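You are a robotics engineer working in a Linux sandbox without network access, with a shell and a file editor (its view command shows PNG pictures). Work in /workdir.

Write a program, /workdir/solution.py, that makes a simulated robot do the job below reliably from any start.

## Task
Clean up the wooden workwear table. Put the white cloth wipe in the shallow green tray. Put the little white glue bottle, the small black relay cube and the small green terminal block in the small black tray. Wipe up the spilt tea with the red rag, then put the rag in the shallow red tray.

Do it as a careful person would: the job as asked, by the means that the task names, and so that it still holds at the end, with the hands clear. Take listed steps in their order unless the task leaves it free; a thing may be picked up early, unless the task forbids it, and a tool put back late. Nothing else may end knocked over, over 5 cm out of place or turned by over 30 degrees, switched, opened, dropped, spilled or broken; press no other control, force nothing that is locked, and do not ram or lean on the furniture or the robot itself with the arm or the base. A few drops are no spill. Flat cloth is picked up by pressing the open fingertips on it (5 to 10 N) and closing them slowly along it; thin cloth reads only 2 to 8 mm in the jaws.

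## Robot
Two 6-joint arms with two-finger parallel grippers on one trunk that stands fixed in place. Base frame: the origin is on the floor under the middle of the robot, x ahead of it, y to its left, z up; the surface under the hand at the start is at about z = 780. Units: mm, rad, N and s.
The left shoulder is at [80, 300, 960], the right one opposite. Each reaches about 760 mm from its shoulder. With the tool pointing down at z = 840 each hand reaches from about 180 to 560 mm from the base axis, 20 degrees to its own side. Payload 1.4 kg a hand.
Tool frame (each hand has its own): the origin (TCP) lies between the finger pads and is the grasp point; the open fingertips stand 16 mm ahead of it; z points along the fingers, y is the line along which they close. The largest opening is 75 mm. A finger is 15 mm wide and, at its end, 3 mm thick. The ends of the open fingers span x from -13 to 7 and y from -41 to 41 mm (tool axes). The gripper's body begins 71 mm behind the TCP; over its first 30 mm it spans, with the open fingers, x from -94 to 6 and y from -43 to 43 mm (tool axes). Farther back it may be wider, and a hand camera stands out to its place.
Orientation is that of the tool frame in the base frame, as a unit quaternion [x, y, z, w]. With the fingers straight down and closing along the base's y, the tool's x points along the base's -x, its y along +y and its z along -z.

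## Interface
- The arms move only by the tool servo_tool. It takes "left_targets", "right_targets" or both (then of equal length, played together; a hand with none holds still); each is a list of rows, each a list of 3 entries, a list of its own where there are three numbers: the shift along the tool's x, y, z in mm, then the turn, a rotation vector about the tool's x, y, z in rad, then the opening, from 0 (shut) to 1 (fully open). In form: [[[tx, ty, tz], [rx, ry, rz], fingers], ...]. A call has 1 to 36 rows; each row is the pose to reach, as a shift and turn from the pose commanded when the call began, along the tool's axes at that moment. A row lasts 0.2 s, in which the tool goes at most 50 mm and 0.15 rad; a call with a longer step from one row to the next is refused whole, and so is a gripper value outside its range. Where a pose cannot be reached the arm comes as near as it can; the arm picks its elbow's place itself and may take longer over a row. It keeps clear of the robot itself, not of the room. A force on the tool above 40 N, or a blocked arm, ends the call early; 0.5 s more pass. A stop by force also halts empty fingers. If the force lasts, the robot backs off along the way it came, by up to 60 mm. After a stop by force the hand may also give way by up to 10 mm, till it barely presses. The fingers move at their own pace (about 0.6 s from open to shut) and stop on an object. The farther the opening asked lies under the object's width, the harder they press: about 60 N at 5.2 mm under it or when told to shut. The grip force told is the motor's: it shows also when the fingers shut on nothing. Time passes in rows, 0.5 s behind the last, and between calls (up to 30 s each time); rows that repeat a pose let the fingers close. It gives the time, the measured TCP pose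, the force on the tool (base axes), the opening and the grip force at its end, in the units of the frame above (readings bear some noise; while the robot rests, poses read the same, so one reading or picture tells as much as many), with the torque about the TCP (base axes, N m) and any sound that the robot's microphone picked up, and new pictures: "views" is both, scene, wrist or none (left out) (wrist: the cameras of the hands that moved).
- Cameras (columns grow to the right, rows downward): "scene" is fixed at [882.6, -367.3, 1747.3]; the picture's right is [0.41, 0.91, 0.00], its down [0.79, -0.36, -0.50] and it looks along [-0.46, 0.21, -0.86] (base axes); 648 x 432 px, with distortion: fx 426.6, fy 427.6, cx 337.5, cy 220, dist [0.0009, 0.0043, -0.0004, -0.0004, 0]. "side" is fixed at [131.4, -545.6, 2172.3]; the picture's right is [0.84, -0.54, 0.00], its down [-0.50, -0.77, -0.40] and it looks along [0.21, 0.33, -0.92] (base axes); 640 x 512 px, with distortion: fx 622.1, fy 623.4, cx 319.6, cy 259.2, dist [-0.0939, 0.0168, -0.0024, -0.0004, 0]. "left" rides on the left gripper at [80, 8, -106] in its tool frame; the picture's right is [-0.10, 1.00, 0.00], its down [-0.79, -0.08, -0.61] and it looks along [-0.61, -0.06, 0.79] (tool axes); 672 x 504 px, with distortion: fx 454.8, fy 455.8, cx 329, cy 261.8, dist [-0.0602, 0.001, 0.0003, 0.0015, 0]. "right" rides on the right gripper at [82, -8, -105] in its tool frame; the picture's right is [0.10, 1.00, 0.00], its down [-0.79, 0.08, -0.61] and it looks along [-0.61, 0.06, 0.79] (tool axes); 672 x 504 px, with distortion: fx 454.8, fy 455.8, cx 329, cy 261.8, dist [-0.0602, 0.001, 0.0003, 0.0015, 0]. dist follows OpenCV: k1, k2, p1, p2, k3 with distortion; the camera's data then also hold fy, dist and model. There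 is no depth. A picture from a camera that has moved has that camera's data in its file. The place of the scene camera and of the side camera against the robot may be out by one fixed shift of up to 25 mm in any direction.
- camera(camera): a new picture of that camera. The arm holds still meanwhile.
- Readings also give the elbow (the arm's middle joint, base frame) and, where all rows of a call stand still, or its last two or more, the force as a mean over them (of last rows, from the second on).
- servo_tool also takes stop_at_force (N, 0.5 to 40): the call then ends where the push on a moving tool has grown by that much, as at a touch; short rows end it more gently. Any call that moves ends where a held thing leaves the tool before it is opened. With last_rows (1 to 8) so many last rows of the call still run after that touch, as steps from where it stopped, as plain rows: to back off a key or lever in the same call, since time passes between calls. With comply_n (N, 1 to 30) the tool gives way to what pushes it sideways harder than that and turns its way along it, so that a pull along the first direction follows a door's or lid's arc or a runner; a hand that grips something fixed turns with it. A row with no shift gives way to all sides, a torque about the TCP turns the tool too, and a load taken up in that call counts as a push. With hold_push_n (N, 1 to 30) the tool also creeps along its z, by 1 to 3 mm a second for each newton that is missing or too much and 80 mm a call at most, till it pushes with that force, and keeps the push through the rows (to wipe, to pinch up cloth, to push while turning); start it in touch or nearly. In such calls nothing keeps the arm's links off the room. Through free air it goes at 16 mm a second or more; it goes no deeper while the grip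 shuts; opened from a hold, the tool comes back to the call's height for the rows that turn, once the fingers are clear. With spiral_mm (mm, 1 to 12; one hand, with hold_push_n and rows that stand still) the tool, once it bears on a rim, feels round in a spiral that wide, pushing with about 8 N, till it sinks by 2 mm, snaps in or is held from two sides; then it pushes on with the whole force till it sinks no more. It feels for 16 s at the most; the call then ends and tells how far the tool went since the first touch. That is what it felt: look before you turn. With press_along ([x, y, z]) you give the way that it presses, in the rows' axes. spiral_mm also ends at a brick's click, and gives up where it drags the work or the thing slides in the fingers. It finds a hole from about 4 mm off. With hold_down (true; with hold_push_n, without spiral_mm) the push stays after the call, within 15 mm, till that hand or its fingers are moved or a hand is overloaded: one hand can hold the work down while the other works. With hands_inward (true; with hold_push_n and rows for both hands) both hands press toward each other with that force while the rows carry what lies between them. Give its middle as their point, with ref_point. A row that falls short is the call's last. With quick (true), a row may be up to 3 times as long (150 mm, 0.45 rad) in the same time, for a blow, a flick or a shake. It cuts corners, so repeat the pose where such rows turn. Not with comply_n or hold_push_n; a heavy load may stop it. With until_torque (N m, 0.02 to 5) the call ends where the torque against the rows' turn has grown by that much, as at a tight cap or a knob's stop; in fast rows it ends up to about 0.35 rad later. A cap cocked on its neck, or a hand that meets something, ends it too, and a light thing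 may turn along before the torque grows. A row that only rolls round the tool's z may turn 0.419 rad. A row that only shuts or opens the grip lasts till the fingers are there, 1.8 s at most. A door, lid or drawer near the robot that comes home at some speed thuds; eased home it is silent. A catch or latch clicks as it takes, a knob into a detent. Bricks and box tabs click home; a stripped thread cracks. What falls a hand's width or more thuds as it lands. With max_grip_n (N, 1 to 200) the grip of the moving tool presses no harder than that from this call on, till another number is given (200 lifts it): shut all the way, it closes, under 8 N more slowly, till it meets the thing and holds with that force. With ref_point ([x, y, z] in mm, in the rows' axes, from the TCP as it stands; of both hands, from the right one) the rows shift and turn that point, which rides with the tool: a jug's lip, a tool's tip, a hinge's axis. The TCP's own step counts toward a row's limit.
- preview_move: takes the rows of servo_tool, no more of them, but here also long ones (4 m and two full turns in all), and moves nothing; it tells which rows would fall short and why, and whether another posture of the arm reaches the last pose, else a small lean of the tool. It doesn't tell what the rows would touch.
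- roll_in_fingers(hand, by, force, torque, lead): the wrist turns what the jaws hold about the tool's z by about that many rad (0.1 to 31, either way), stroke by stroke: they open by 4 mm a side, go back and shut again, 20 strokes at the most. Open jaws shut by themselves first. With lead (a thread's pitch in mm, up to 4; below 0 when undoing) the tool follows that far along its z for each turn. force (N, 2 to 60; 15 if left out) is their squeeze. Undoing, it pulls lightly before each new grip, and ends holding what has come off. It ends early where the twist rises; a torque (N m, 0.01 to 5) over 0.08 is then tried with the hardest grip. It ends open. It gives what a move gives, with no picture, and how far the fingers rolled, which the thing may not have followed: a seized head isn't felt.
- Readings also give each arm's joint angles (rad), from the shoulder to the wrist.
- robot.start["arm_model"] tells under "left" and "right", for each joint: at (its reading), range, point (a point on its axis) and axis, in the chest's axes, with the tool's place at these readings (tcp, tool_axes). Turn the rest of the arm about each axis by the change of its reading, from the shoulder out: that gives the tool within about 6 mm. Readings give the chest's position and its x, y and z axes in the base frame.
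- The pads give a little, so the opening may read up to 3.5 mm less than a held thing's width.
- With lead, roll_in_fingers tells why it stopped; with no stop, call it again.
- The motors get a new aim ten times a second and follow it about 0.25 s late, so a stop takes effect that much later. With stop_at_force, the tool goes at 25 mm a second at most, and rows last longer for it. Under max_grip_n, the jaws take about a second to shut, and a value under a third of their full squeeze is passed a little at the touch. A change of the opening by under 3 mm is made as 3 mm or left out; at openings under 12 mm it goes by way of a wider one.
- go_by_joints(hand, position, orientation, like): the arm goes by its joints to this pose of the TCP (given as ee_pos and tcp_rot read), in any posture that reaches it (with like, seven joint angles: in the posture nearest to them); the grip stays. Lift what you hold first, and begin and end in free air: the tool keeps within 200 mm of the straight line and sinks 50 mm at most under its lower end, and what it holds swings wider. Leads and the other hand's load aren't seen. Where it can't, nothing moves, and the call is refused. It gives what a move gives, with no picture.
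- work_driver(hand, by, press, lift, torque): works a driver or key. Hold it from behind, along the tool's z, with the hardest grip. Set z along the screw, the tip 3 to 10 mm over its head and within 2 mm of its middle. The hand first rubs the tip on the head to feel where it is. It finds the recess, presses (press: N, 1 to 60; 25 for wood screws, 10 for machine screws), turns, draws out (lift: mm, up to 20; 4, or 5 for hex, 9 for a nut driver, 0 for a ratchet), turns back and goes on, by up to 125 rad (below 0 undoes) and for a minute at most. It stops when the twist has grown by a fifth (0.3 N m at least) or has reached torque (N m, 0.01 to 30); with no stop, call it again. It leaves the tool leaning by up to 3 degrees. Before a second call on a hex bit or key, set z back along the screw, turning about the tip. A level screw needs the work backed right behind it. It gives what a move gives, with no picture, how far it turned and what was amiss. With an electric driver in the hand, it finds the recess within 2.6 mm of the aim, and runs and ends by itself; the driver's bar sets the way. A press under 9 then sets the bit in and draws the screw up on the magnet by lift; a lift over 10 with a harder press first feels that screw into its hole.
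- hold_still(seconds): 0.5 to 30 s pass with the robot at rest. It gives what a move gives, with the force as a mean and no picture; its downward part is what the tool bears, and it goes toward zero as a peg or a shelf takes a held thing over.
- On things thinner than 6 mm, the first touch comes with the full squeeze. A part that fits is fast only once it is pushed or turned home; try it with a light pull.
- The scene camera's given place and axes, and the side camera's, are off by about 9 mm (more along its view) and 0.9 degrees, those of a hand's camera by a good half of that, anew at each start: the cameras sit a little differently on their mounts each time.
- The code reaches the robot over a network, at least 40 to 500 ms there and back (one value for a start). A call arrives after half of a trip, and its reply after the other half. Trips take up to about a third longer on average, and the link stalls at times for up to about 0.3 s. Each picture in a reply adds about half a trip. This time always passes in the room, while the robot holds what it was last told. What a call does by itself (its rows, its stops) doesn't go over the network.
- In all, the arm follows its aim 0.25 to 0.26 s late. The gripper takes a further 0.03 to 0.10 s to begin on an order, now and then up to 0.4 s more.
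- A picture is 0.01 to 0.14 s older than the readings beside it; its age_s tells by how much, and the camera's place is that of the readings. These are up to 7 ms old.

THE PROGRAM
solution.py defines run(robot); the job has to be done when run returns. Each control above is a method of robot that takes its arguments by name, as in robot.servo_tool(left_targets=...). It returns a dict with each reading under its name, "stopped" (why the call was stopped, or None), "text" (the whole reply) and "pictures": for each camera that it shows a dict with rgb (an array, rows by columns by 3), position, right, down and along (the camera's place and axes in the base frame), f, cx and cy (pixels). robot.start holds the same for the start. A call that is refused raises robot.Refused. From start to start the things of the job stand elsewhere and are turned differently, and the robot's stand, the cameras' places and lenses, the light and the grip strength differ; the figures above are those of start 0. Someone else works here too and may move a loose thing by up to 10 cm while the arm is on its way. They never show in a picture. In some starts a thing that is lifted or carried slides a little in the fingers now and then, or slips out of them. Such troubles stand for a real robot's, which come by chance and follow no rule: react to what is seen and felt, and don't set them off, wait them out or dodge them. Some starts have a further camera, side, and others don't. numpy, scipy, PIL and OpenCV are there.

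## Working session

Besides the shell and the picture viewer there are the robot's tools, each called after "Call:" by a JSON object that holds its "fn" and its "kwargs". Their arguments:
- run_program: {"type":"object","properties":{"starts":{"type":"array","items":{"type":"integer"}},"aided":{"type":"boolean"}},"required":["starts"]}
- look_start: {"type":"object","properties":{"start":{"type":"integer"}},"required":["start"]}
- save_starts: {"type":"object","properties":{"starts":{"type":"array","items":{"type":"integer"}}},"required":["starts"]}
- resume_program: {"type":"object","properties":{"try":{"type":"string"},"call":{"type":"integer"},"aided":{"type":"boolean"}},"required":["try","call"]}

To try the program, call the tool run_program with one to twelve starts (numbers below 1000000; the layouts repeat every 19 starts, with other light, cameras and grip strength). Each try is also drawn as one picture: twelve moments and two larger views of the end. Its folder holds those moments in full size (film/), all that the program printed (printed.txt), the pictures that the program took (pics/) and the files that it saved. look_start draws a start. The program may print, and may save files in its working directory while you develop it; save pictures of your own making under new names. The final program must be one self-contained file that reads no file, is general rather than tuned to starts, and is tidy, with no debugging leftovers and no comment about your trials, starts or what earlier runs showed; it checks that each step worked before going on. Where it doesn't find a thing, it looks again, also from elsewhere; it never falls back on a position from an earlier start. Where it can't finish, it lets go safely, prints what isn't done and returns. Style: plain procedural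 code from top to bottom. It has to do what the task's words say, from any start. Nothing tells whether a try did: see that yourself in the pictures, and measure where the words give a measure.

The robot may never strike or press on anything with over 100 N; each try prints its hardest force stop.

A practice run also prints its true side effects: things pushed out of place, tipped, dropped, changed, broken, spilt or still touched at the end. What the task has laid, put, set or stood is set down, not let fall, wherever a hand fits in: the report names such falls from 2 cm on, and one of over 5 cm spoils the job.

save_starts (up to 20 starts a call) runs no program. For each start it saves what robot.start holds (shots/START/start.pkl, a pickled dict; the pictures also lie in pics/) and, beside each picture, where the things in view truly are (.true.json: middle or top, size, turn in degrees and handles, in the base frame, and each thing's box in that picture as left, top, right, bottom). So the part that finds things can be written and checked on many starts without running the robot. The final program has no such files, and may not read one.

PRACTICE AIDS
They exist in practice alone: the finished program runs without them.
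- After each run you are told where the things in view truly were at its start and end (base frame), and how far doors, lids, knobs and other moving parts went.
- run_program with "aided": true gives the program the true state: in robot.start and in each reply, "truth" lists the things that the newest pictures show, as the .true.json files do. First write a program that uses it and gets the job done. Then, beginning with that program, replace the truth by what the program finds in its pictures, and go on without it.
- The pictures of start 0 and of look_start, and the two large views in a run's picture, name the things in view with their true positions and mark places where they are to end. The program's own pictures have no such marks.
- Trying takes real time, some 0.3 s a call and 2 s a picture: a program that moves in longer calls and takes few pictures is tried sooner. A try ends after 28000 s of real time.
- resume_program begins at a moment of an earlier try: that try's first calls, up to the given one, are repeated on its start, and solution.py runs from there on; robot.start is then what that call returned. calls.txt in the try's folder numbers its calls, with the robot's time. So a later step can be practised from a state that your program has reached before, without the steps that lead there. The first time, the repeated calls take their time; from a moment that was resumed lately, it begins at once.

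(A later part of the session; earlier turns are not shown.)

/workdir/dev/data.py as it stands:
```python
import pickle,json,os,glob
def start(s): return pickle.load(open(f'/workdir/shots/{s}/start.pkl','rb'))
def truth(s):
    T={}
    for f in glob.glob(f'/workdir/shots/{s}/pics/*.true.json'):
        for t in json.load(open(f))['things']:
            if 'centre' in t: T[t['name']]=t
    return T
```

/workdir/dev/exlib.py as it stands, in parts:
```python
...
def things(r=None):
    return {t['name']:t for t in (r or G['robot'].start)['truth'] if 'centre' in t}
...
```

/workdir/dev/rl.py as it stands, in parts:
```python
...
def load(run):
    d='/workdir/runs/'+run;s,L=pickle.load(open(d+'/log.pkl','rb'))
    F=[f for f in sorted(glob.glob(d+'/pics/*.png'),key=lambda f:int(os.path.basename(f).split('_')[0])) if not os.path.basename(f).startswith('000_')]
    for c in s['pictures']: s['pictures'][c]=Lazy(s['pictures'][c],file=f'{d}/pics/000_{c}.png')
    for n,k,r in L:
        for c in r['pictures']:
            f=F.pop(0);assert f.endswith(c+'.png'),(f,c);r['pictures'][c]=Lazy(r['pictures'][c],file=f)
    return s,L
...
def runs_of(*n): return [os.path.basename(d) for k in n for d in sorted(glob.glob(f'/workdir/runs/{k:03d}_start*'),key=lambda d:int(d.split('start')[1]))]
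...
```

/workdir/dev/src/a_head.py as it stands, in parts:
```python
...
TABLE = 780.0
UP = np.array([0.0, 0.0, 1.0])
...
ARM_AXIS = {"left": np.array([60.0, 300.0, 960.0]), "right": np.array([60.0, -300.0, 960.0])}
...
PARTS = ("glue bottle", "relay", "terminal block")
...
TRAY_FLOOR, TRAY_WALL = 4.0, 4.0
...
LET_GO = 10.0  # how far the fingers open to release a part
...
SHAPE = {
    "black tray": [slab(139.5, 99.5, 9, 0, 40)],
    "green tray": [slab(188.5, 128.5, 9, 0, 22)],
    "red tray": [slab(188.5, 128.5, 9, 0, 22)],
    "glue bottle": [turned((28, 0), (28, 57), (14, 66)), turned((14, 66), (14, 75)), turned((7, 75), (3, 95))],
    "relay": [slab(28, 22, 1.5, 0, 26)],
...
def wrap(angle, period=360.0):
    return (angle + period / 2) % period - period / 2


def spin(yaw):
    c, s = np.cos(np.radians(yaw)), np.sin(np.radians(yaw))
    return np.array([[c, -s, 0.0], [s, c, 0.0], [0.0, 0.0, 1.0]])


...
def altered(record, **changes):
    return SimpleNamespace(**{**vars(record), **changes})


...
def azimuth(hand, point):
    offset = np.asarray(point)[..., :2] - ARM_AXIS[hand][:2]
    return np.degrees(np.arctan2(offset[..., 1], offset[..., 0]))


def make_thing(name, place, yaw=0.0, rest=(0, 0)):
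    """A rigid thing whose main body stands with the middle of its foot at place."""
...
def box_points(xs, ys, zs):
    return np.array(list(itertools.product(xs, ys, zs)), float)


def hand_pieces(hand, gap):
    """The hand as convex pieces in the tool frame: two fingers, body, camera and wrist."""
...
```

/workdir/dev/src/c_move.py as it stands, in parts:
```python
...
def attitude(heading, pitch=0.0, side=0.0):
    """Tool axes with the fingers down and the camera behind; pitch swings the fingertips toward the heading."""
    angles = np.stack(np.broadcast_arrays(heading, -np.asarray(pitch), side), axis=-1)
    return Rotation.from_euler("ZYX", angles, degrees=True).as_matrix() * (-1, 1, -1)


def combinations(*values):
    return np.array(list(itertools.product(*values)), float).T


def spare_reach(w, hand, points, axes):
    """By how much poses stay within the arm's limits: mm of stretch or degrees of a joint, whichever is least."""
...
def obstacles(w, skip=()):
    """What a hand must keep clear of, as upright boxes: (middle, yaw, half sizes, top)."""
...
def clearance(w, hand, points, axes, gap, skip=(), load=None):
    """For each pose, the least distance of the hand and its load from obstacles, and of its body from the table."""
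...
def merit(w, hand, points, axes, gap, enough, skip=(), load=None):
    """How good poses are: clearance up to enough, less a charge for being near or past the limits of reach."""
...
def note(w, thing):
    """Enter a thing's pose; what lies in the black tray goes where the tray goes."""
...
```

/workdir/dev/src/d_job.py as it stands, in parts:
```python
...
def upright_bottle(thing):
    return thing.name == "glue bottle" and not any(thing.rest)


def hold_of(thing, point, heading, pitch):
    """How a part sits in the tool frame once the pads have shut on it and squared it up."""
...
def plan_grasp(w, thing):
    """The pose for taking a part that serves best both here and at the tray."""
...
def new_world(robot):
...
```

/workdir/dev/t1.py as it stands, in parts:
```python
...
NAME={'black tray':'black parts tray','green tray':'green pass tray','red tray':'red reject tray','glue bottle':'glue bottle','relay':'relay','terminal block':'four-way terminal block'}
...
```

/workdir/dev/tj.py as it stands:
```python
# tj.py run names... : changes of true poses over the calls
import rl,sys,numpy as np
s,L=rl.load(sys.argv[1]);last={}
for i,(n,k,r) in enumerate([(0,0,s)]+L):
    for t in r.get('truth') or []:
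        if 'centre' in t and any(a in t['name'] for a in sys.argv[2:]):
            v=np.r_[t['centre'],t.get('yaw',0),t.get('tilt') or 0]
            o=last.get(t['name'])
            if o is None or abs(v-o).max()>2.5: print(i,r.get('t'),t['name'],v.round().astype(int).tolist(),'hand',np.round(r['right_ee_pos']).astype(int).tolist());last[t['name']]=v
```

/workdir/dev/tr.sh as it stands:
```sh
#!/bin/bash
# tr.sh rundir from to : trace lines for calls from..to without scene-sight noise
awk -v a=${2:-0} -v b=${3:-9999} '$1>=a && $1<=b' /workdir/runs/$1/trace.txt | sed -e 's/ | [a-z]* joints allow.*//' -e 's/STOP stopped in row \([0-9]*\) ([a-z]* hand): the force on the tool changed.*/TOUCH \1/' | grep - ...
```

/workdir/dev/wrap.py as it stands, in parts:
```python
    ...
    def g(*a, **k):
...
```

View /workdir/dev/m.png

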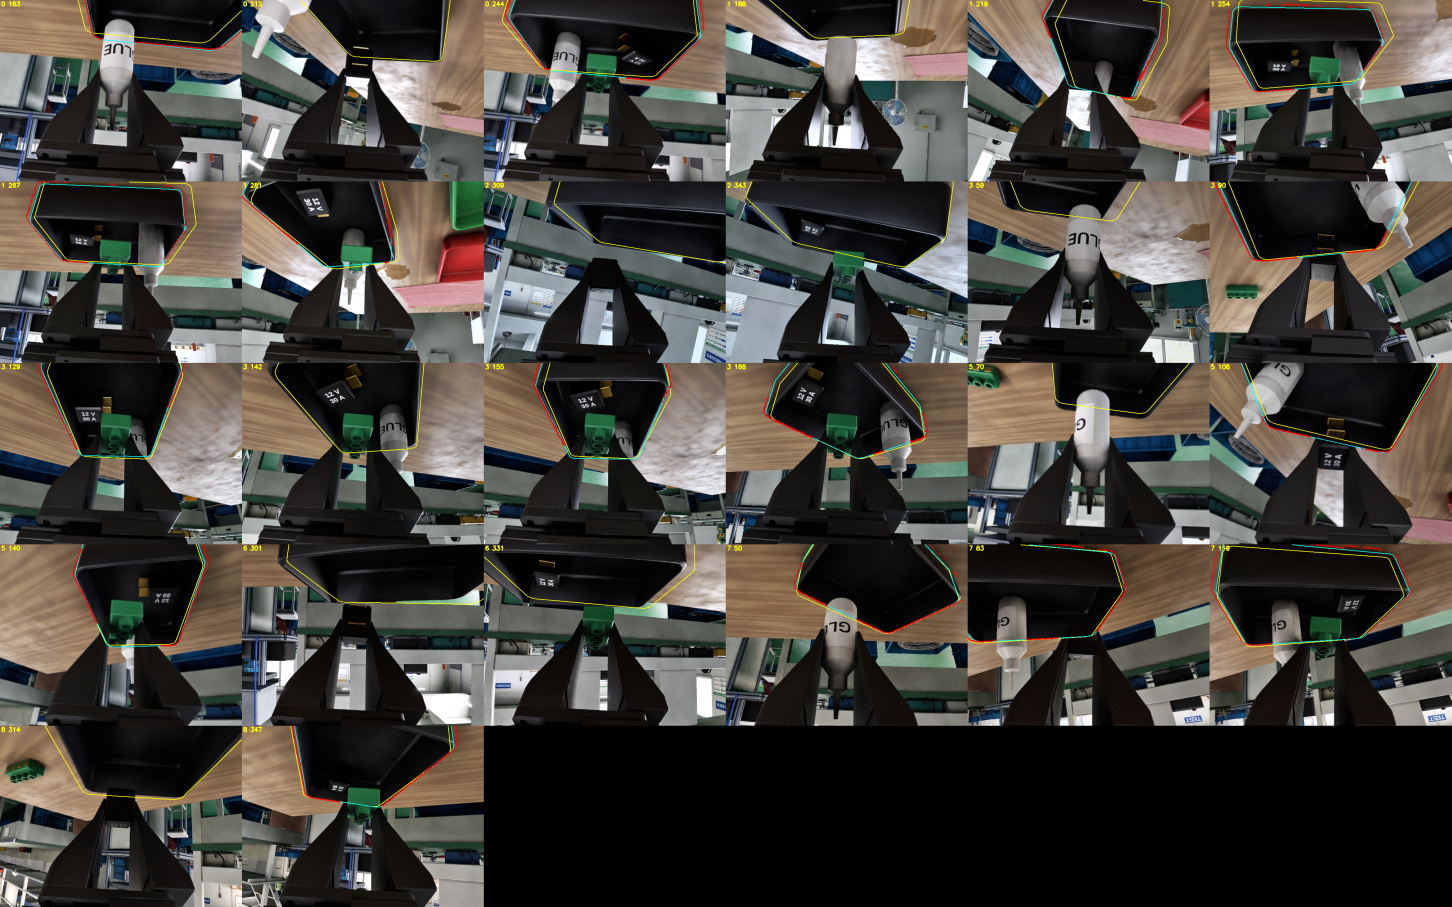

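```bash
cd /workdir/dev; cat > slide.py <<'E'
# slide.py N : pose of held parts in the (read) tool frame while carried
import rl,sys,numpy as np
from scipy.spatial.transform import Rotation as Ro
np.set_printoptions(precision=0,suppress=True,linewidth=200)
for run in rl.runs_of(*map(int,sys.argv[1:])):
    s,L=rl.load(run);hand=None;seq={}
    for i,(n,k,r) in enumerate(L,1):
        if 'right_ee_pos' in r: hand=(np.array(r['right_ee_pos']),Ro.from_quat(r['right_tcp_rot']).as_matrix(),r['right_finger_force'])
        if n!='servo_tool' or hand[2]<8: continue
        for t in r.get('truth') or []:
            if t['name'] in('glue bottle','relay','four-way terminal block') and np.linalg.norm(t['centre']-hand[0])<50: seq.setdefault(t['name'],[]).append(np.r_[(t['centre']-hand[0])@hand[1],i])
    for n,v in seq.items():
        v=np.array(v);d=np.linalg.norm(v[:,:3]-np.median(v[:,:3],axis=0),axis=1)
        print(run[4:],n[:5],len(v),'first',v[0],'last',v[-1],'max dev %.0f at %d'%(d.max(),v[d.argmax(),3]))
E
python3 slide.py 8; grep -A22 put_back ../runs/008_start6/trace.txt | sed 's/  */ /g' | cut -c1-140; python3 tj.py 008_start6 bottle | tail -8
```

```text
start0 glue  64 first [ 6.  2.  5. 64.] last [ 12.  -1.  16. 188.] max dev 17 at 100
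start0 relay 13 first [  4.   6.  21. 204.] last [ -5.  41.  23. 249.] max dev 42 at 247
start0 four- 11 first [  9.   2.  14. 235.] last [ 10.  -2.  16. 249.] max dev 4 at 235
start1 glue  85 first [-5.  1.  1. 41.] last [-47.  -4.  14. 282.] max dev 45 at 257
start1 relay 17 first [  5.   1.  11. 209.] last [ 28. -40.  -3. 285.] max dev 50 at 284
start1 four- 29 first [ 11.   1.   2. 245.] last [ 11.  -0.   3. 285.] max dev 3 at 271
start2 glue  119 first [ 1.  2.  2. 42.] last [  2.   2.   2. 287.] max dev 4 at 278
start2 relay 14 first [ -1.   1.   7. 301.] last [  8. -42.  23. 349.] max dev 46 at 347
start2 four- 12 first [  9.   0.   6. 334.] last [ 11.   0.   7. 349.] max dev 2 at 334
start3 glue  16 first [-3.  1. -2. 41.] last [ 2.  3.  1. 65.] max dev 6 at 44
start3 relay 27 first [-3.  2.  9. 82.] last [ 16. -33.  -3. 173.] max dev 34 at 169
start3 four- 38 first [  4.  -0.   8. 120.] last [  3.   0.   9. 173.] max dev 3 at 161
start5 glue  25 first [ 4.  2.  6. 40.] last [ 4. -3.  8. 78.] max dev 12 at 47
start5 relay 19 first [-2.  4. 10. 93.] last [ -3.  31.  16. 145.] max dev 34 at 141
start5 four- 11 first [  5.   2.  10. 131.] last [  2.  -4.  15. 145.] max dev 9 at 133
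start6 glue  99 first [-11.   1.  -1.  49.] last [ -0.   3.  12. 252.] max dev 18 at 61
start6 relay 22 first [  1.   4.   8. 266.] last [  5.   5.  10. 305.] max dev 6 at 278
start6 four- 11 first [  1.   3.  11. 322.] last [ -0.   1.  10. 336.] max dev 3 at 323
start7 glue  13 first [-4.  0. -2. 41.] last [-5. -2. -1. 57.] max dev 2 at 44
start7 relay 19 first [-3.  1. 10. 73.] last [  2.  27.  14. 125.] max dev 28 at 123
start7 four- 13 first [ -2.  -1.   8. 109.] last [ -1.  -3.  10. 125.] max dev 3 at 109
start8 glue  123 first [-11.  -2.  -7.  40.] last [-11.  -2.  -7. 293.] max dev 9 at 167
start8 relay 10 first [ -3.  -3.   6. 306.] last [ -2.  -1.   6. 319.] max dev 4 at 309
start8 four- 12 first [  2.  -2.   2. 338.] last [ -1.  -1.   4. 353.] max dev 5 at 339
246 357.1 put_back right 
246 357.1 travel right [ 299.7 -412. 883.4] R[-84.8 55. 0. ] 
247 362.9 . r n25 d[ 276.5 -208.9 -176.2] o0 => [ 299.6 -408.4 877.6] R[-84.1 51.7 1.9] F[-2.6 -0.8 -0.4] g25.7/16.2 
247 362.9 touch_down right [ 299.7 -412. 823.4] R[-84.8 55. 0. ] 
248 364.9 . r n7 d[35.7 -1.4 32.7] o0 => [ 304.9 -415.6 837. ] R[-86.6 53.8 4.3] F[1.2 2.2 5.1] g25.7/16.6 
249 366.1 . r n3 d[ 8. -5. 0.6] o0 => [ 304.8 -415.8 836.4] R[-86.3 54.3 4. ] F[-2.4 1.2 7.5] g25.7/16.6 
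250 367.5 . r n4 d[ 8.1 -4.9 0.4] o0 => [ 305. -416. 835.6] R[-86.1 54.3 4.1] F[-2.3 -0.5 9.5] g25.7/16.8 
251 368.9 . r n4 d[ 8.2 -5. 0.2] o0 => [ 304.9 -415.9 835.3] R[-86.3 54.4 4.1] F[-1.8 0.2 12.2] g25.7/16.1 
251 368.9 -> 16.0
251 368.9 TRUTH before let_go glue bottle [309.0, -425.0, 829.0] yaw 95.0 tilt 16 z [778.0, 879.0]
251 368.9 TRUTH before let_go black parts tray [708.0, -152.0, 800.0] yaw -79.0 tilt 0 z [780.0, 820.0]
251 368.9 TRUTH before let_go relay [462.0, -387.0, 793.0] yaw -117.0 tilt 0 z [780.0, 806.0]
251 368.9 TRUTH before let_go four-way terminal block [531.0, -328.0, 789.0] yaw 81.0 tilt 0 z [780.0, 798.0]
251 368.9 let_go right 
252 369.7 . r n1 d[-6.5 0.3 -4.6] o0 => [ 302.9 -415.8 835.7] R[-86.1 53.7 3.6] F[1.8 0.8 1.8] g25.7/16.9 
253 371.3 . r n5 d[0 0 0] o36 => [ 287.6 -405. 822.2] R[-80.6 48.7 -2. ] F[ 0.8 -0.1 1.3] g35.6/0.1 
253 371.3 rise right 914.4 step=10
254 374.3 . r n12 d[-66.2 -2. -58.1] o36 => [ 283.3 -405. 902.9] R[-78.6 48.3 -4.4] F[-0.1 0.5 -2. ] g35.6/0.0 
254 374.3 put_part relay 0 
254 374.3 survey (black tray, green tray, red tray, glue bottle, relay, terminal block) 
255 374.3 . camera {'camera': 'scene'}
255 374.3 sight_rigid <view scene> black tray -> <seen <black tray [ 709.2 -155. 780. ] yaw 101 (0, 0)> score 0.92>
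255 374.3 sight_rigid <view scene> green tray -> <seen <green tray [362.7 -64.9 780. ] yaw 174 (0, 0)> score 0.58>
239 349.2 glue bottle [338, -240, 885, -168, 5] hand [336, -240, 900]
241 352.2 glue bottle [259, -351, 882, -113, 4] hand [263, -353, 899]
243 355.0 glue bottle [292, -90, 883, -137, 6] hand [290, -91, 898]
245 357.1 glue bottle [456, -53, 892, -148, 4] hand [455, -57, 907]
247 362.9 glue bottle [303, -416, 868, 96, 14] hand [300, -408, 878]
248 364.9 glue bottle [309, -424, 829, 95, 16] hand [305, -416, 837]
253 371.3 glue bottle [291, -424, 827, 90, 30] hand [288, -405, 822]
254 374.3 glue bottle [288, -398, 793, 33, 90] hand [283, -405, 903]
```

```bash
cd /workdir/dev; python3 - <<'E'
import rl,numpy as np
from scipy.spatial.transform import Rotation as Ro
np.set_printoptions(precision=0,suppress=True,linewidth=200)
for run,n in (('008_start6',60),('008_start0',40)):
  s,L=rl.load(run);k=0;last=None
  for i,(nm,kk,r) in enumerate(L,1):
    if nm!='servo_tool' or r['right_finger_force']<8: continue
    for t in r.get('truth') or []:
        if t['name']=='glue bottle' and np.linalg.norm(np.array(t['centre'])-r['right_ee_pos'])<40:
            if k==0: print(t)
            R=Ro.from_quat(r['right_tcp_rot']).as_matrix();k+=1
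            v=(t['centre']-np.array(r['right_ee_pos']))@R
            pitch=np.degrees(np.arccos(-R[2,2]))
            if abs(pitch-48)<12 or run[-1]=='0':
                if k<n and (k<12 or k%4==0): print(i,r['t'],v,'pitch %.0f tilt %s sum %.0f'%(pitch,t['tilt'],pitch+t['tilt']),r['right_finger_gap'],r['right_finger_force'])
E
./tr.sh 008_start6 44 50 150
```

```text
{'name': 'glue bottle', 'centre': [301.0, -417.0, 828.0], 'size': [28.0, 27.0, 95.0], 'yaw': 111.0, 'tilt': 4, 'foot_top_z': [780.0, 877.0]}
49 86.0 [-11.   1.  -1.] pitch 52 tilt 4 sum 56 27.1 15.9
50 87.4 [-11.   1.  -1.] pitch 52 tilt 3 sum 55 27.1 16.1
52 92.3 [-7.  0. -1.] pitch 45 tilt 10 sum 55 27.1 16.7
56 99.8 [-7.  1. -2.] pitch 45 tilt 8 sum 53 27.1 17.2
59 101.2 [-7. -1. -2.] pitch 44 tilt 9 sum 53 27.1 17.4
61 106.3 [-11.   4.  -1.] pitch 41 tilt 10 sum 51 27.1 16.7
65 111.3 [-6. -1. -2.] pitch 39 tilt 14 sum 53 27.1 16.8
67 113.6 [-6. -1. -1.] pitch 45 tilt 9 sum 54 27.1 17.0
69 116.3 [-6.  4.  0.] pitch 46 tilt 8 sum 54 27.1 17.2
80 130.3 [-5.  3. -3.] pitch 45 tilt 7 sum 52 26.4 17.0
89 144.3 [-10.   3.  -2.] pitch 42 tilt 8 sum 50 26.4 16.5
97 154.3 [-4.  4. -2.] pitch 46 tilt 6 sum 52 26.4 16.7
115 177.2 [-2. -0.  2.] pitch 45 tilt 3 sum 48 26.1 17.1
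123 189.6 [1. 0. 5.] pitch 44 tilt 3 sum 47 26.1 17.2
140 213.9 [2. 0. 6.] pitch 45 tilt 3 sum 48 26.1 17.5
149 225.4 [ 3. -0.  8.] pitch 39 tilt 5 sum 44 26.1 17.0
157 237.0 [ 9.  3. 11.] pitch 37 tilt 6 sum 43 26.1 16.5
{'name': 'glue bottle', 'centre': [304.0, -432.0, 828.0], 'size': [28.0, 27.0, 95.0], 'yaw': -174.0, 'tilt': 2, 'foot_top_z': [780.0, 876.0]}
64 119.8 [6. 2. 5.] pitch 42 tilt 2 sum 44 27.0 17.9
65 121.3 [7. 2. 5.] pitch 42 tilt 2 sum 44 27.0 17.3
67 124.9 [ 2. -1.  9.] pitch 42 tilt 1 sum 43 27.0 17.1
69 126.1 [ 2. -2.  8.] pitch 42 tilt 1 sum 43 27.0 17.9
71 127.3 [3. 1. 8.] pitch 41 tilt 1 sum 42 27.0 17.8
73 130.4 [-2.  8.  2.] pitch 3 tilt 41 sum 44 27.0 18.1
75 133.4 [ 3. -1.  9.] pitch 42 tilt 0 sum 42 26.3 16.7
77 135.3 [ 5. -1.  9.] pitch 41 tilt 1 sum 42 25.9 17.4
80 136.9 [4. 1. 9.] pitch 41 tilt 1 sum 42 25.9 17.8
82 140.2 [ 3. -3.  6.] pitch 38 tilt 5 sum 43 25.9 16.8
84 142.8 [4. 6. 8.] pitch 36 tilt 6 sum 42 25.9 17.8
86 145.1 [5. 0. 8.] pitch 42 tilt 1 sum 43 25.9 17.7
94 151.6 [4. 1. 8.] pitch 41 tilt 1 sum 42 25.9 17.7
102 162.9 [10. -9.  6.] pitch 36 tilt 6 sum 42 25.9 17.1
110 171.0 [5. 1. 9.] pitch 42 tilt 1 sum 43 25.9 17.4
118 179.5 [ 8.  0. 12.] pitch 40 tilt 1 sum 41 25.9 17.8
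127 189.7 [ 8.  1. 12.] pitch 41 tilt 2 sum 43 25.9 17.6
135 196.4 [ 8.  1. 11.] pitch 41 tilt 2 sum 43 25.9 17.5
 44 78.6 . r n6 d[-0.1 -5.2 40.5] o75 => [ 302.5 -392. 834.9] R[-85.3 52.6 3.1] F[-0.2 1.3 2. ] g74.9/0.1 
 44 78.6 -> 4.9
 44 78.6 check_place <glue bottle [ 300.3 -414. 780. ] yaw 21 (0, 0)> <point=[ 300. -411.2 823.9] heading=-84.8 pitch=55.0> 
 45 78.6 sight_again <view right> <glue bottle [ 300.3 -414. 780. ] yaw 21 (0, 0)> -> (None, 0.9)
 45 78.6 -> <glue bottle [ 300.3 -414. 780. ] yaw 21 (0, 0)>
 45 78.6 settle right [ 300. -411.2 823.9] R[-84.8 55. 0. ] 3 step=6
 46 81.2 . r n8 d[ 0.5 -5.3 24. ] o75 => [ 299.9 -413.5 821.8] R[-84.4 53.1 1.8] F[2.9 2.8 0. ] g74.9/0.1 
 47 82.0 . r n1 d[ 3. 0.4 -0.6] o75 => [ 299.7 -412. 819.3] R[-84.3 52.4 2.2] F[ 2.6 1.6 -0.6] g74.9/0.0 
 47 82.0 -> 1.0
 48 84.4 . r n5 d[0 0 0] o34 => [ 299. -411.1 818.2] R[-83.7 52.3 1.7] F[-1.7 -1.1 0.3] g34.0/0.0 
 49 86.0 . r n2 d[0 0 0] o0 => [ 299.4 -410.9 818.3] R[-83.5 52.2 1.7] F[1.3 0. 0.9] g27.1/15.9 max_grip_n=20
 49 86.0 rise right 868.9 step=12
 50 87.4 . r n4 d[-36.7 0.8 -28.5] o0 => [ 294.3 -410.7 859.5] R[-82.9 52.1 0.8] F[ 0.1 -0.4 -2.3] g27.1/16.1 
 50 87.4 set_part 
 50 87.4 survey (black tray) 
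```

```bash
cd /workdir/dev; cp -r src src_v2; cat t7.py
```

```text
from t1 import *
NAME.update(wipe='white wipe',rag='shop rag')
def eul(hand,p,a): return Rotation.from_matrix(spin(-azimuth(hand,p))@a*(-1,1,-1)).as_euler('ZYX',degrees=True)*(1,-1,1)
def one(s):
    d=start(s);T=truth(s);w=new_world(SimpleNamespace(start=d));o=f'{s:2d} '
    for n in SHAPE: t=T[NAME[n]];w.things[n]=make_thing(n,(*t['centre'][:2],780),t['yaw'])
    t0=time.time();o+='r%.0f '%np.linalg.norm((w.things['black tray'].place-ARM_AXIS['right'])[:2])
    c=SimpleNamespace(name='wipe',place=np.r_[T['white wipe']['centre'][:2],780],yaw=0,size=np.array([200,100,5]))
    p,a=plan_pinch(w,'right',c);o+=f"wipe {(p-c.place)[:2].round()} {eul('right',p,a).round()} c{clearance(w,'right',p[None],a[None],60)[0]:.0f}"
    for n in PARTS:
        th=w.things[n];g=plan_grasp(w,th);L=hold_of(th,g.point,g.heading,g.pitch);sc,p,a=plan_setting(w,L);tr=w.things['black tray']
        o+=f"\n      {n[:5]} G{eul('right',g.point,g.axes).round()} w{L.width:.0f} c{clearance(w,'right',g.point[None],g.axes[None],75,[n])[0]:.0f} s{spare_reach(w,'right',g.point,g.axes):.0f} | P{eul('right',p,a).round()} tilt{np.degrees(np.arccos(min(1,(a@L.up)[2]))):.0f} c{clearance(w,'right',p[None],a[None],L.width+LET_GO,[n],L)[0]:.0f} s{spare_reach(w,'right',p,a):.0f} slot{((p+a@L.foot-tr.place)@spin(azimuth('right',tr.place)))[:2].round()}"
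        note(w,make_thing(n,(*(p+a@L.foot)[:2],783),np.degrees(np.arctan2(-a[0,1],a[1,1]))+L.quarter,L.rest))
    return o+' t%.1f'%(time.time()-t0)
import multiprocessing as mp
for o in mp.Pool(2).imap(one,range(19)): print(o)
```

```bash
cd /workdir/dev; cat > t12.py <<'E'
from t1 import *
src=open('/workdir/dev/src/d_job.py').read()
VAR=sys.argv[1]
def poses(w,load,enough):
    tray = w.things["black tray"]
    upright = upright_bottle(load)
    roll, pitch, side = combinations(range(-75, 76, 15), range(0, 56, 5), (0,) if upright else (-15, 0, 15))
    axes = attitude(azimuth("right", tray.place) + roll, pitch, side)
    tilt = np.degrees(np.arccos(np.clip((axes @ load.up)[:, 2], -1, 1)))
    axes, tilt, pitch = (a[tilt < (3 if upright else 19)] for a in (axes, tilt, pitch))
    shell = np.vstack(hand_pieces("right", load.width)[:2] + [load.points])
    offsets = np.c_[-(axes @ load.foot)[:, :2], TRAY_FLOOR - (axes[:, 2] @ shell.T).min(axis=1)]
    slots = box_points(np.linspace(-44, 44, 17), np.linspace(-24, 24, 9), (0,)) @ spin(tray.yaw).T
    points = (tray.place + slots[:, None] + offsets).reshape(-1, 3)
    axes = np.tile(axes, (len(slots), 1, 1))
    score = merit(w, "right", points, axes, load.width + LET_GO, enough, [load.name], load)
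    score += np.minimum(spare_reach(w, "right", points + 55 * UP, axes) + 12, 0)
    score -= np.tile(0.12 * tilt + 0.04 * pitch, len(slots))
    return score,points,axes,np.repeat(slots,len(offsets),axis=0)
def placed(L,p,a): return make_thing(L.name,(*(p+a@L.foot)[:2],784),np.degrees(np.arctan2(-a[0,1],a[1,1]))+L.quarter,L.rest)
old=plan_setting
def nominal(w):
    b=make_thing('terminal block',(0,0,TABLE));return hold_of(b,np.array([-3,0,TABLE+18]),0,30)
def final(w,load):
    if VAR=='old' or load.name==PARTS[-1]: return old(w,load)
    E=float(sys.argv[2]);score,points,axes,slots=poses(w,load,E);tray=w.things['black tray']
    ahead=(slots@spin(azimuth('right',tray.place)))[:,0]
    if VAR=='res':
        s2,_,_,sl=poses(w,nominal(w),14);res=sl[s2.argmax()]
        score=score+0.25*np.linalg.norm(slots-res,axis=1)+0.15*ahead*upright_bottle(load)
        b=score.argmax();return score[b],points[b],axes[b]
    loc=slots@spin(tray.yaw);reg=np.digitize(loc[:,0],[-20,0,20])*2+(loc[:,1]>0);opts=[]
    out=score+0.15*np.linalg.norm(slots,axis=1)
    for r in set(reg):
        b=np.argmax(np.where(reg==r,out,-1e9))
        if score[b]<score.max()-8: continue
        w2=altered(w,things={**w.things,load.name:placed(load,points[b],axes[b])})
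        opts.append((poses(w2,nominal(w),14)[0].max()+score[b]+0.1*ahead[b]*upright_bottle(load),b))
    b=max(opts)[1];return score[b],points[b],axes[b]
def one(s):
    d=start(s);T=truth(s);w=new_world(SimpleNamespace(start=d));o=[];t0=time.time()
    for n in SHAPE: t=T[NAME[n]];w.things[n]=make_thing(n,(*t['centre'][:2],780),t['yaw'])
    for n in PARTS:
        th=w.things[n];g=plan_grasp(w,th);L=hold_of(th,g.point,g.heading,g.pitch);sc,p,a=final(w,L)
        o.append(clearance(w,'right',p[None],a[None],L.width+LET_GO,[n],L)[0]);note(w,placed(L,p,a))
    return o+[time.time()-t0]
import multiprocessing as mp
R=np.array(mp.Pool(2).map(one,range(19)));print(VAR,sys.argv[2:]);print(R.T.round().astype(int),R.mean(0))
E
timeout 570 sh -c 'python3 t12.py old; python3 t12.py res 8; python3 t12.py look 8'
```

```text
old []
[[ 9  7  8  8  8  8  7  9  7  8  7  7  7  9  7  7  9  9  8]
 [ 7  7  7  7  7  7  7  7  7  7  7  7  7  7  7 11  5  7  7]
 [ 6  5  1  4 10  6  2  3  7  8  8  3  9  4  8  4  9  5  7]
 [ 5  6  2  8  5  8  2  8 10  6  5  5  3  7  7  2  7  2 11]] [7.7 7.1 5.8 5.6]
res ['8']
[[ 9  9  8  8  8 10  9  9  7  8  8  8  7  8  7  8  7  9  8]
 [ 9  5  7  7  7  4  1  8  3  8  5  7  8  8  7  8 10  0  8]
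 [12 14  1  8  3 14  9  6 15 14 14  6  6 10 12  4 14  9  6]
 [ 6  6  2  9  6  9  2  9 10  6  6  5  4  7  8  2  7  2 12]] [8.1 6.2 9.4 6.2]
look ['8']
[[ 9  8  9  8  9 10  9  9 10  8  8  9  7  8  9 13  9  9  9]
 [10  9  8  7  2  4  1  9  3  7  5  7  8  4  5 11  4  0  3]
 [13  7  1  8 13 14  9  4 13 13 14  6  7 13 12  1 13  9 14]
 [11  9  3 15  9 16  2 14 17 11  9  8  6 12 13  3 12  3 20]] [ 9.   5.6  9.7 10.1]
```

```bash
cd /workdir/dev; python3 - <<'E'
s=open('t12.py').read()
s=s.replace("o.append(clearance(w,'right',p[None],a[None],L.width+LET_GO,[n],L)[0]);","o.append(clearance(w,'right',p[None],a[None],L.width+LET_GO,[n],L)[0]);why(s,w,L,p,a,g);")
s=s.replace("def one(s):","""def why(s,w,L,p,a,g):
    P=hand_pieces('right',L.width+LET_GO)+[L.points];names=['f','f','body','cam','wrist','load'];res=[]
    for nm,pc in zip(names,P):
        q=pc@a.T+p
        for middle,yaw,half,top in obstacles(w,[L.name]):
            l=np.c_[abs((q[:,:2]-middle)@spin(yaw)[:2,:2])-half,q[:,2]-top];d=np.linalg.norm(np.maximum(l,0),axis=1)+np.minimum(l.max(1),0)
            res.append((round(d.min()),nm,int(pc[d.argmin(),2]),int(top-780)))
    tr=w.things['black tray'];e=Rotation.from_matrix(spin(-azimuth('right',p))@a*(-1,1,-1)).as_euler('ZYX',degrees=True)*(1,-1,1)
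    if min(res)[0]<6: print(s,L.name[:5],'r%.0f'%np.linalg.norm((tr.place-ARM_AXIS['right'])[:2]),'trayyaw %.0f'%wrap(tr.yaw-azimuth('right',tr.place),180),'gp',g.pitch,e.round(),'slot',((p+a@L.foot-tr.place)@spin(azimuth('right',tr.place)))[:2].round(),'spare %.0f'%spare_reach(w,'right',p,a),sorted(res)[:3])
def one(s):""")
open('t12.py','w').write(s)
E
timeout 570 python3 t12.py look 8
```

```text
4 relay r610 trayyaw -31 gp 20.0 [ 33.  30. -15.] slot [  6. -32.] spare 11 [(2, 'f', -5, 40), (3, 'load', 0, 40), (7, 'load', 33, 70)]
5 relay r563 trayyaw -31 gp 20.0 [ 64.  25. -15.] slot [ 26. -43.] spare 16 [(4, 'f', -17, 40), (5, 'f', -5, 40), (5, 'load', -2, 40)]
10 relay r605 trayyaw -54 gp 40.0 [ 34.  30. -15.] slot [  3. -45.] spare 11 [(5, 'f', -17, 40), (6, 'load', 10, 40), (7, 'load', 10, 70)]
15 termi r653 trayyaw 15 gp 30.0 [15. 35. -0.] slot [-40.   1.] spare 11 [(1, 'f', 15, 30), (2, 'f', -30, 40), (2, 'f', -30, 40)]
16 relay r589 trayyaw 59 gp 30.0 [-33.  25.  15.] slot [-6. 36.] spare 22 [(4, 'load', 17, 70), (5, 'f', -30, 70), (6, 'f', -30, 40)]
17 relay r657 trayyaw -77 gp 40.0 [ 4. 45.  0.] slot [-14. -48.] spare 22 [(0, 'f', -5, 40), (0, 'f', -5, 40), (1, 'f', -17, 40)]
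18 relay r546 trayyaw -39 gp 30.0 [ 65.  25. -15.] slot [ 19. -46.] spare 37 [(3, 'f', -17, 40), (3, 'load', 17, 70), (4, 'f', -5, 40)]
2 termi r660 trayyaw -63 gp 40.0 [16. 50. 15.] slot [-19.  -3.] spare 13 [(1, 'f', -17, 40), (1, 'f', -17, 40), (1, 'f', 15, 70)]
6 relay r665 trayyaw 88 gp 40.0 [-3. 45.  0.] slot [-17.  34.] spare 19 [(1, 'load', 28, 70), (2, 'f', -30, 40), (2, 'f', -17, 40)]
7 termi r572 trayyaw 28 gp 30.0 [30. 35. 15.] slot [-40.   5.] spare 36 [(4, 'f', 15, 40), (5, 'f', -5, 30), (6, 'load', -9, 40)]
8 relay r556 trayyaw -39 gp 20.0 [ 50.  25. -15.] slot [ 19. -46.] spare 33 [(3, 'f', -5, 40), (5, 'f', 15, 40), (5, 'load', -5, 40)]
13 relay r589 trayyaw 14 gp 30.0 [-47.  30.  15.] slot [17. 23.] spare 18 [(4, 'load', 17, 70), (5, 'f', -17, 40), (9, 'f', -30, 70)]
14 relay r584 trayyaw -82 gp 40.0 [  4.  30. -15.] slot [-18. -42.] spare 32 [(5, 'f', -17, 40), (6, 'load', 10, 40), (7, 'load', 10, 70)]
look ['8']
[[ 9  8  9  8  9 10  9  9 10  8  8  9  7  8  9 13  9  9  9]
 [10  9  8  7  2  4  1  9  3  7  5  7  8  4  5 11  4  0  3]
 [13  7  1  8 13 14  9  4 13 13 14  6  7 13 12  1 13  9 14]
 [12 10  3 14  9 16  2 14 17 11  9  8  6 12 14  3 12  3 20]] [ 9.   5.6  9.7 10.2]
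```

```bash
cd /workdir/dev; python3 - <<'E'
s=open('t12.py').read()
s=s.replace("o.append(clearance(w,'right',p[None],a[None],L.width+LET_GO,[n],L)[0]);why(s,w,L,p,a,g);","o+=why(s,w,L,p,a,g);")
s=s.replace("    if min(res)[0]<6: print","    return [min(r[0] for r in res if r[1]=='load'),min(r[0] for r in res if r[1]!='load')]\n    if min(res)[0]<6: print")
s=s.replace("+[L.points]","+[L.real]")
s=s.replace("old=plan_setting","""old=plan_setting
_h=hold_of
def hold_of(*a):
    L=_h(*a);L.real=L.points;rel=L.points-L.foot;flat=rel-np.outer(rel@L.up,L.up);n=np.linalg.norm(flat,axis=1,keepdims=True)
    L.points=L.points+float(sys.argv[3])*flat/np.maximum(n,1);return L""")
s=s.replace("0.25*np.linalg.norm(slots-res,axis=1)+0.15*ahead","0.15*np.linalg.norm(slots-res,axis=1)+0.15*ahead")
open('t12.py','w').write(s)
E
timeout 570 sh -c 'python3 t12.py old 7 0; python3 t12.py old 7 4; python3 t12.py res 6 4;python3 t12.py look 6 4'
```

```text
old ['7', '0']
[[ 9  8 19  8  8  8 14 20  8  8 13  8  8  9  8 13 14 14  8]
 [ 9  7  8  9  8 10  7  9  7  8  7  7  7  9  7  7  9  9  8]
 [10  7  7  8 10  7 14  7  7  8 10 11  7 10 11 11  7  8  7]
 [ 7  7  7  7  7  7  7  8  7  7  7  7  8  7  7 11  5  7  7]
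 [ 6  5  1  6 11 10  7  3  7  9  8  6 12  7  8  5 11  5  7]
 [ 7  5  1  4 10  6  2  3 10  8  9  3  9  4  8  4  9  5  7]
 [ 6  6  2  8  5  8  2  8 10  6  5  5  4  7  8  2  7  2 12]] [10.8  8.   8.8  7.2  7.1  6.   5.9]
old ['7', '4']
[[ 9 14 19 13 13 13 14 20 13 14 13 13  8  9 15 13 14 14 13]
 [ 5  9  8  8  8 10  7  9  9  8  7  8  4  5  8  7  9  9 10]
 [15 11 12 13 10 11 14 12 13 12 10 11 13 11 11 10 11 13 13]
 [ 7  9  7  8  7  5  7  8 11  6  8  7  8  6  8  7  9  7 11]
 [12  7  3  7  7 12  7 -2  7  8  8  6 11 14  7 13  9  8  9]
 [ 7  6  3  3  6  7  2  2  5  6  8  6  7 10  6  5  6  3  6]
 [ 5  6  2  8  5  8  2  8  9  6  5  5  4  7  7  2  7  2 11]] [13.4  7.8 11.9  7.7  8.1  5.5  5.7]
res ['6', '4']
[[ 9  8 19 13 13 13 14 20 13 15 13 14  8  9 15 14 14 14 14]
 [ 9  4  8  9  9 10  7  9 10  6  7  8  4  5  8  8  9  9  9]
 [11 10 11 13 10  5  8 10  6  7 11 10 13  9  7  9 14  5  4]
 [ 9  5  6  7  7  4  2  8  2  4  8  8  5  5  5  7  7  2  1]
 [18 18  3  8 10 20 18  9 18 18 11  8 11 15 18  4  8 15 18]
 [13 15  3  6 10 14  9  6 13 13  9  6  9 11 12  4  4 10 12]
 [ 6  6  2  9  5  9  2  8 10  7  5  5  4  7  8  2  8  2 12]] [13.3  7.8  9.1  5.4 13.1  9.4  6.2]
look ['6', '4']
[[14 14 19 13 13 13 14 15 13 15 13 14 13 14 15 14 14 14 14]
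 [ 8  8  8  9  9 10  7  6 10  6  7  8  7  8  8  6  9  9  9]
 [ 7 10 11  4 10  5  8 12  6 11 11  8 10  3  7 14  4  5  4]
 [ 4  7  6  2  7  4  2  8  2  6  8  5  6  3  5  7  2  2  1]
 [18  9  6 16 10 20 18  7 18 10 11  6 10 15 18  4 18 15 18]
 [13  6  3 13 10 14  9  2 13 10  9  6  7 12 12  4 14 10 12]
 [12 10  2 15  9 16  2 14 18 10  9  8  6 12 14  3 12  3 21]] [14.1  8.   7.9  4.6 13.   9.4 10.3]
```

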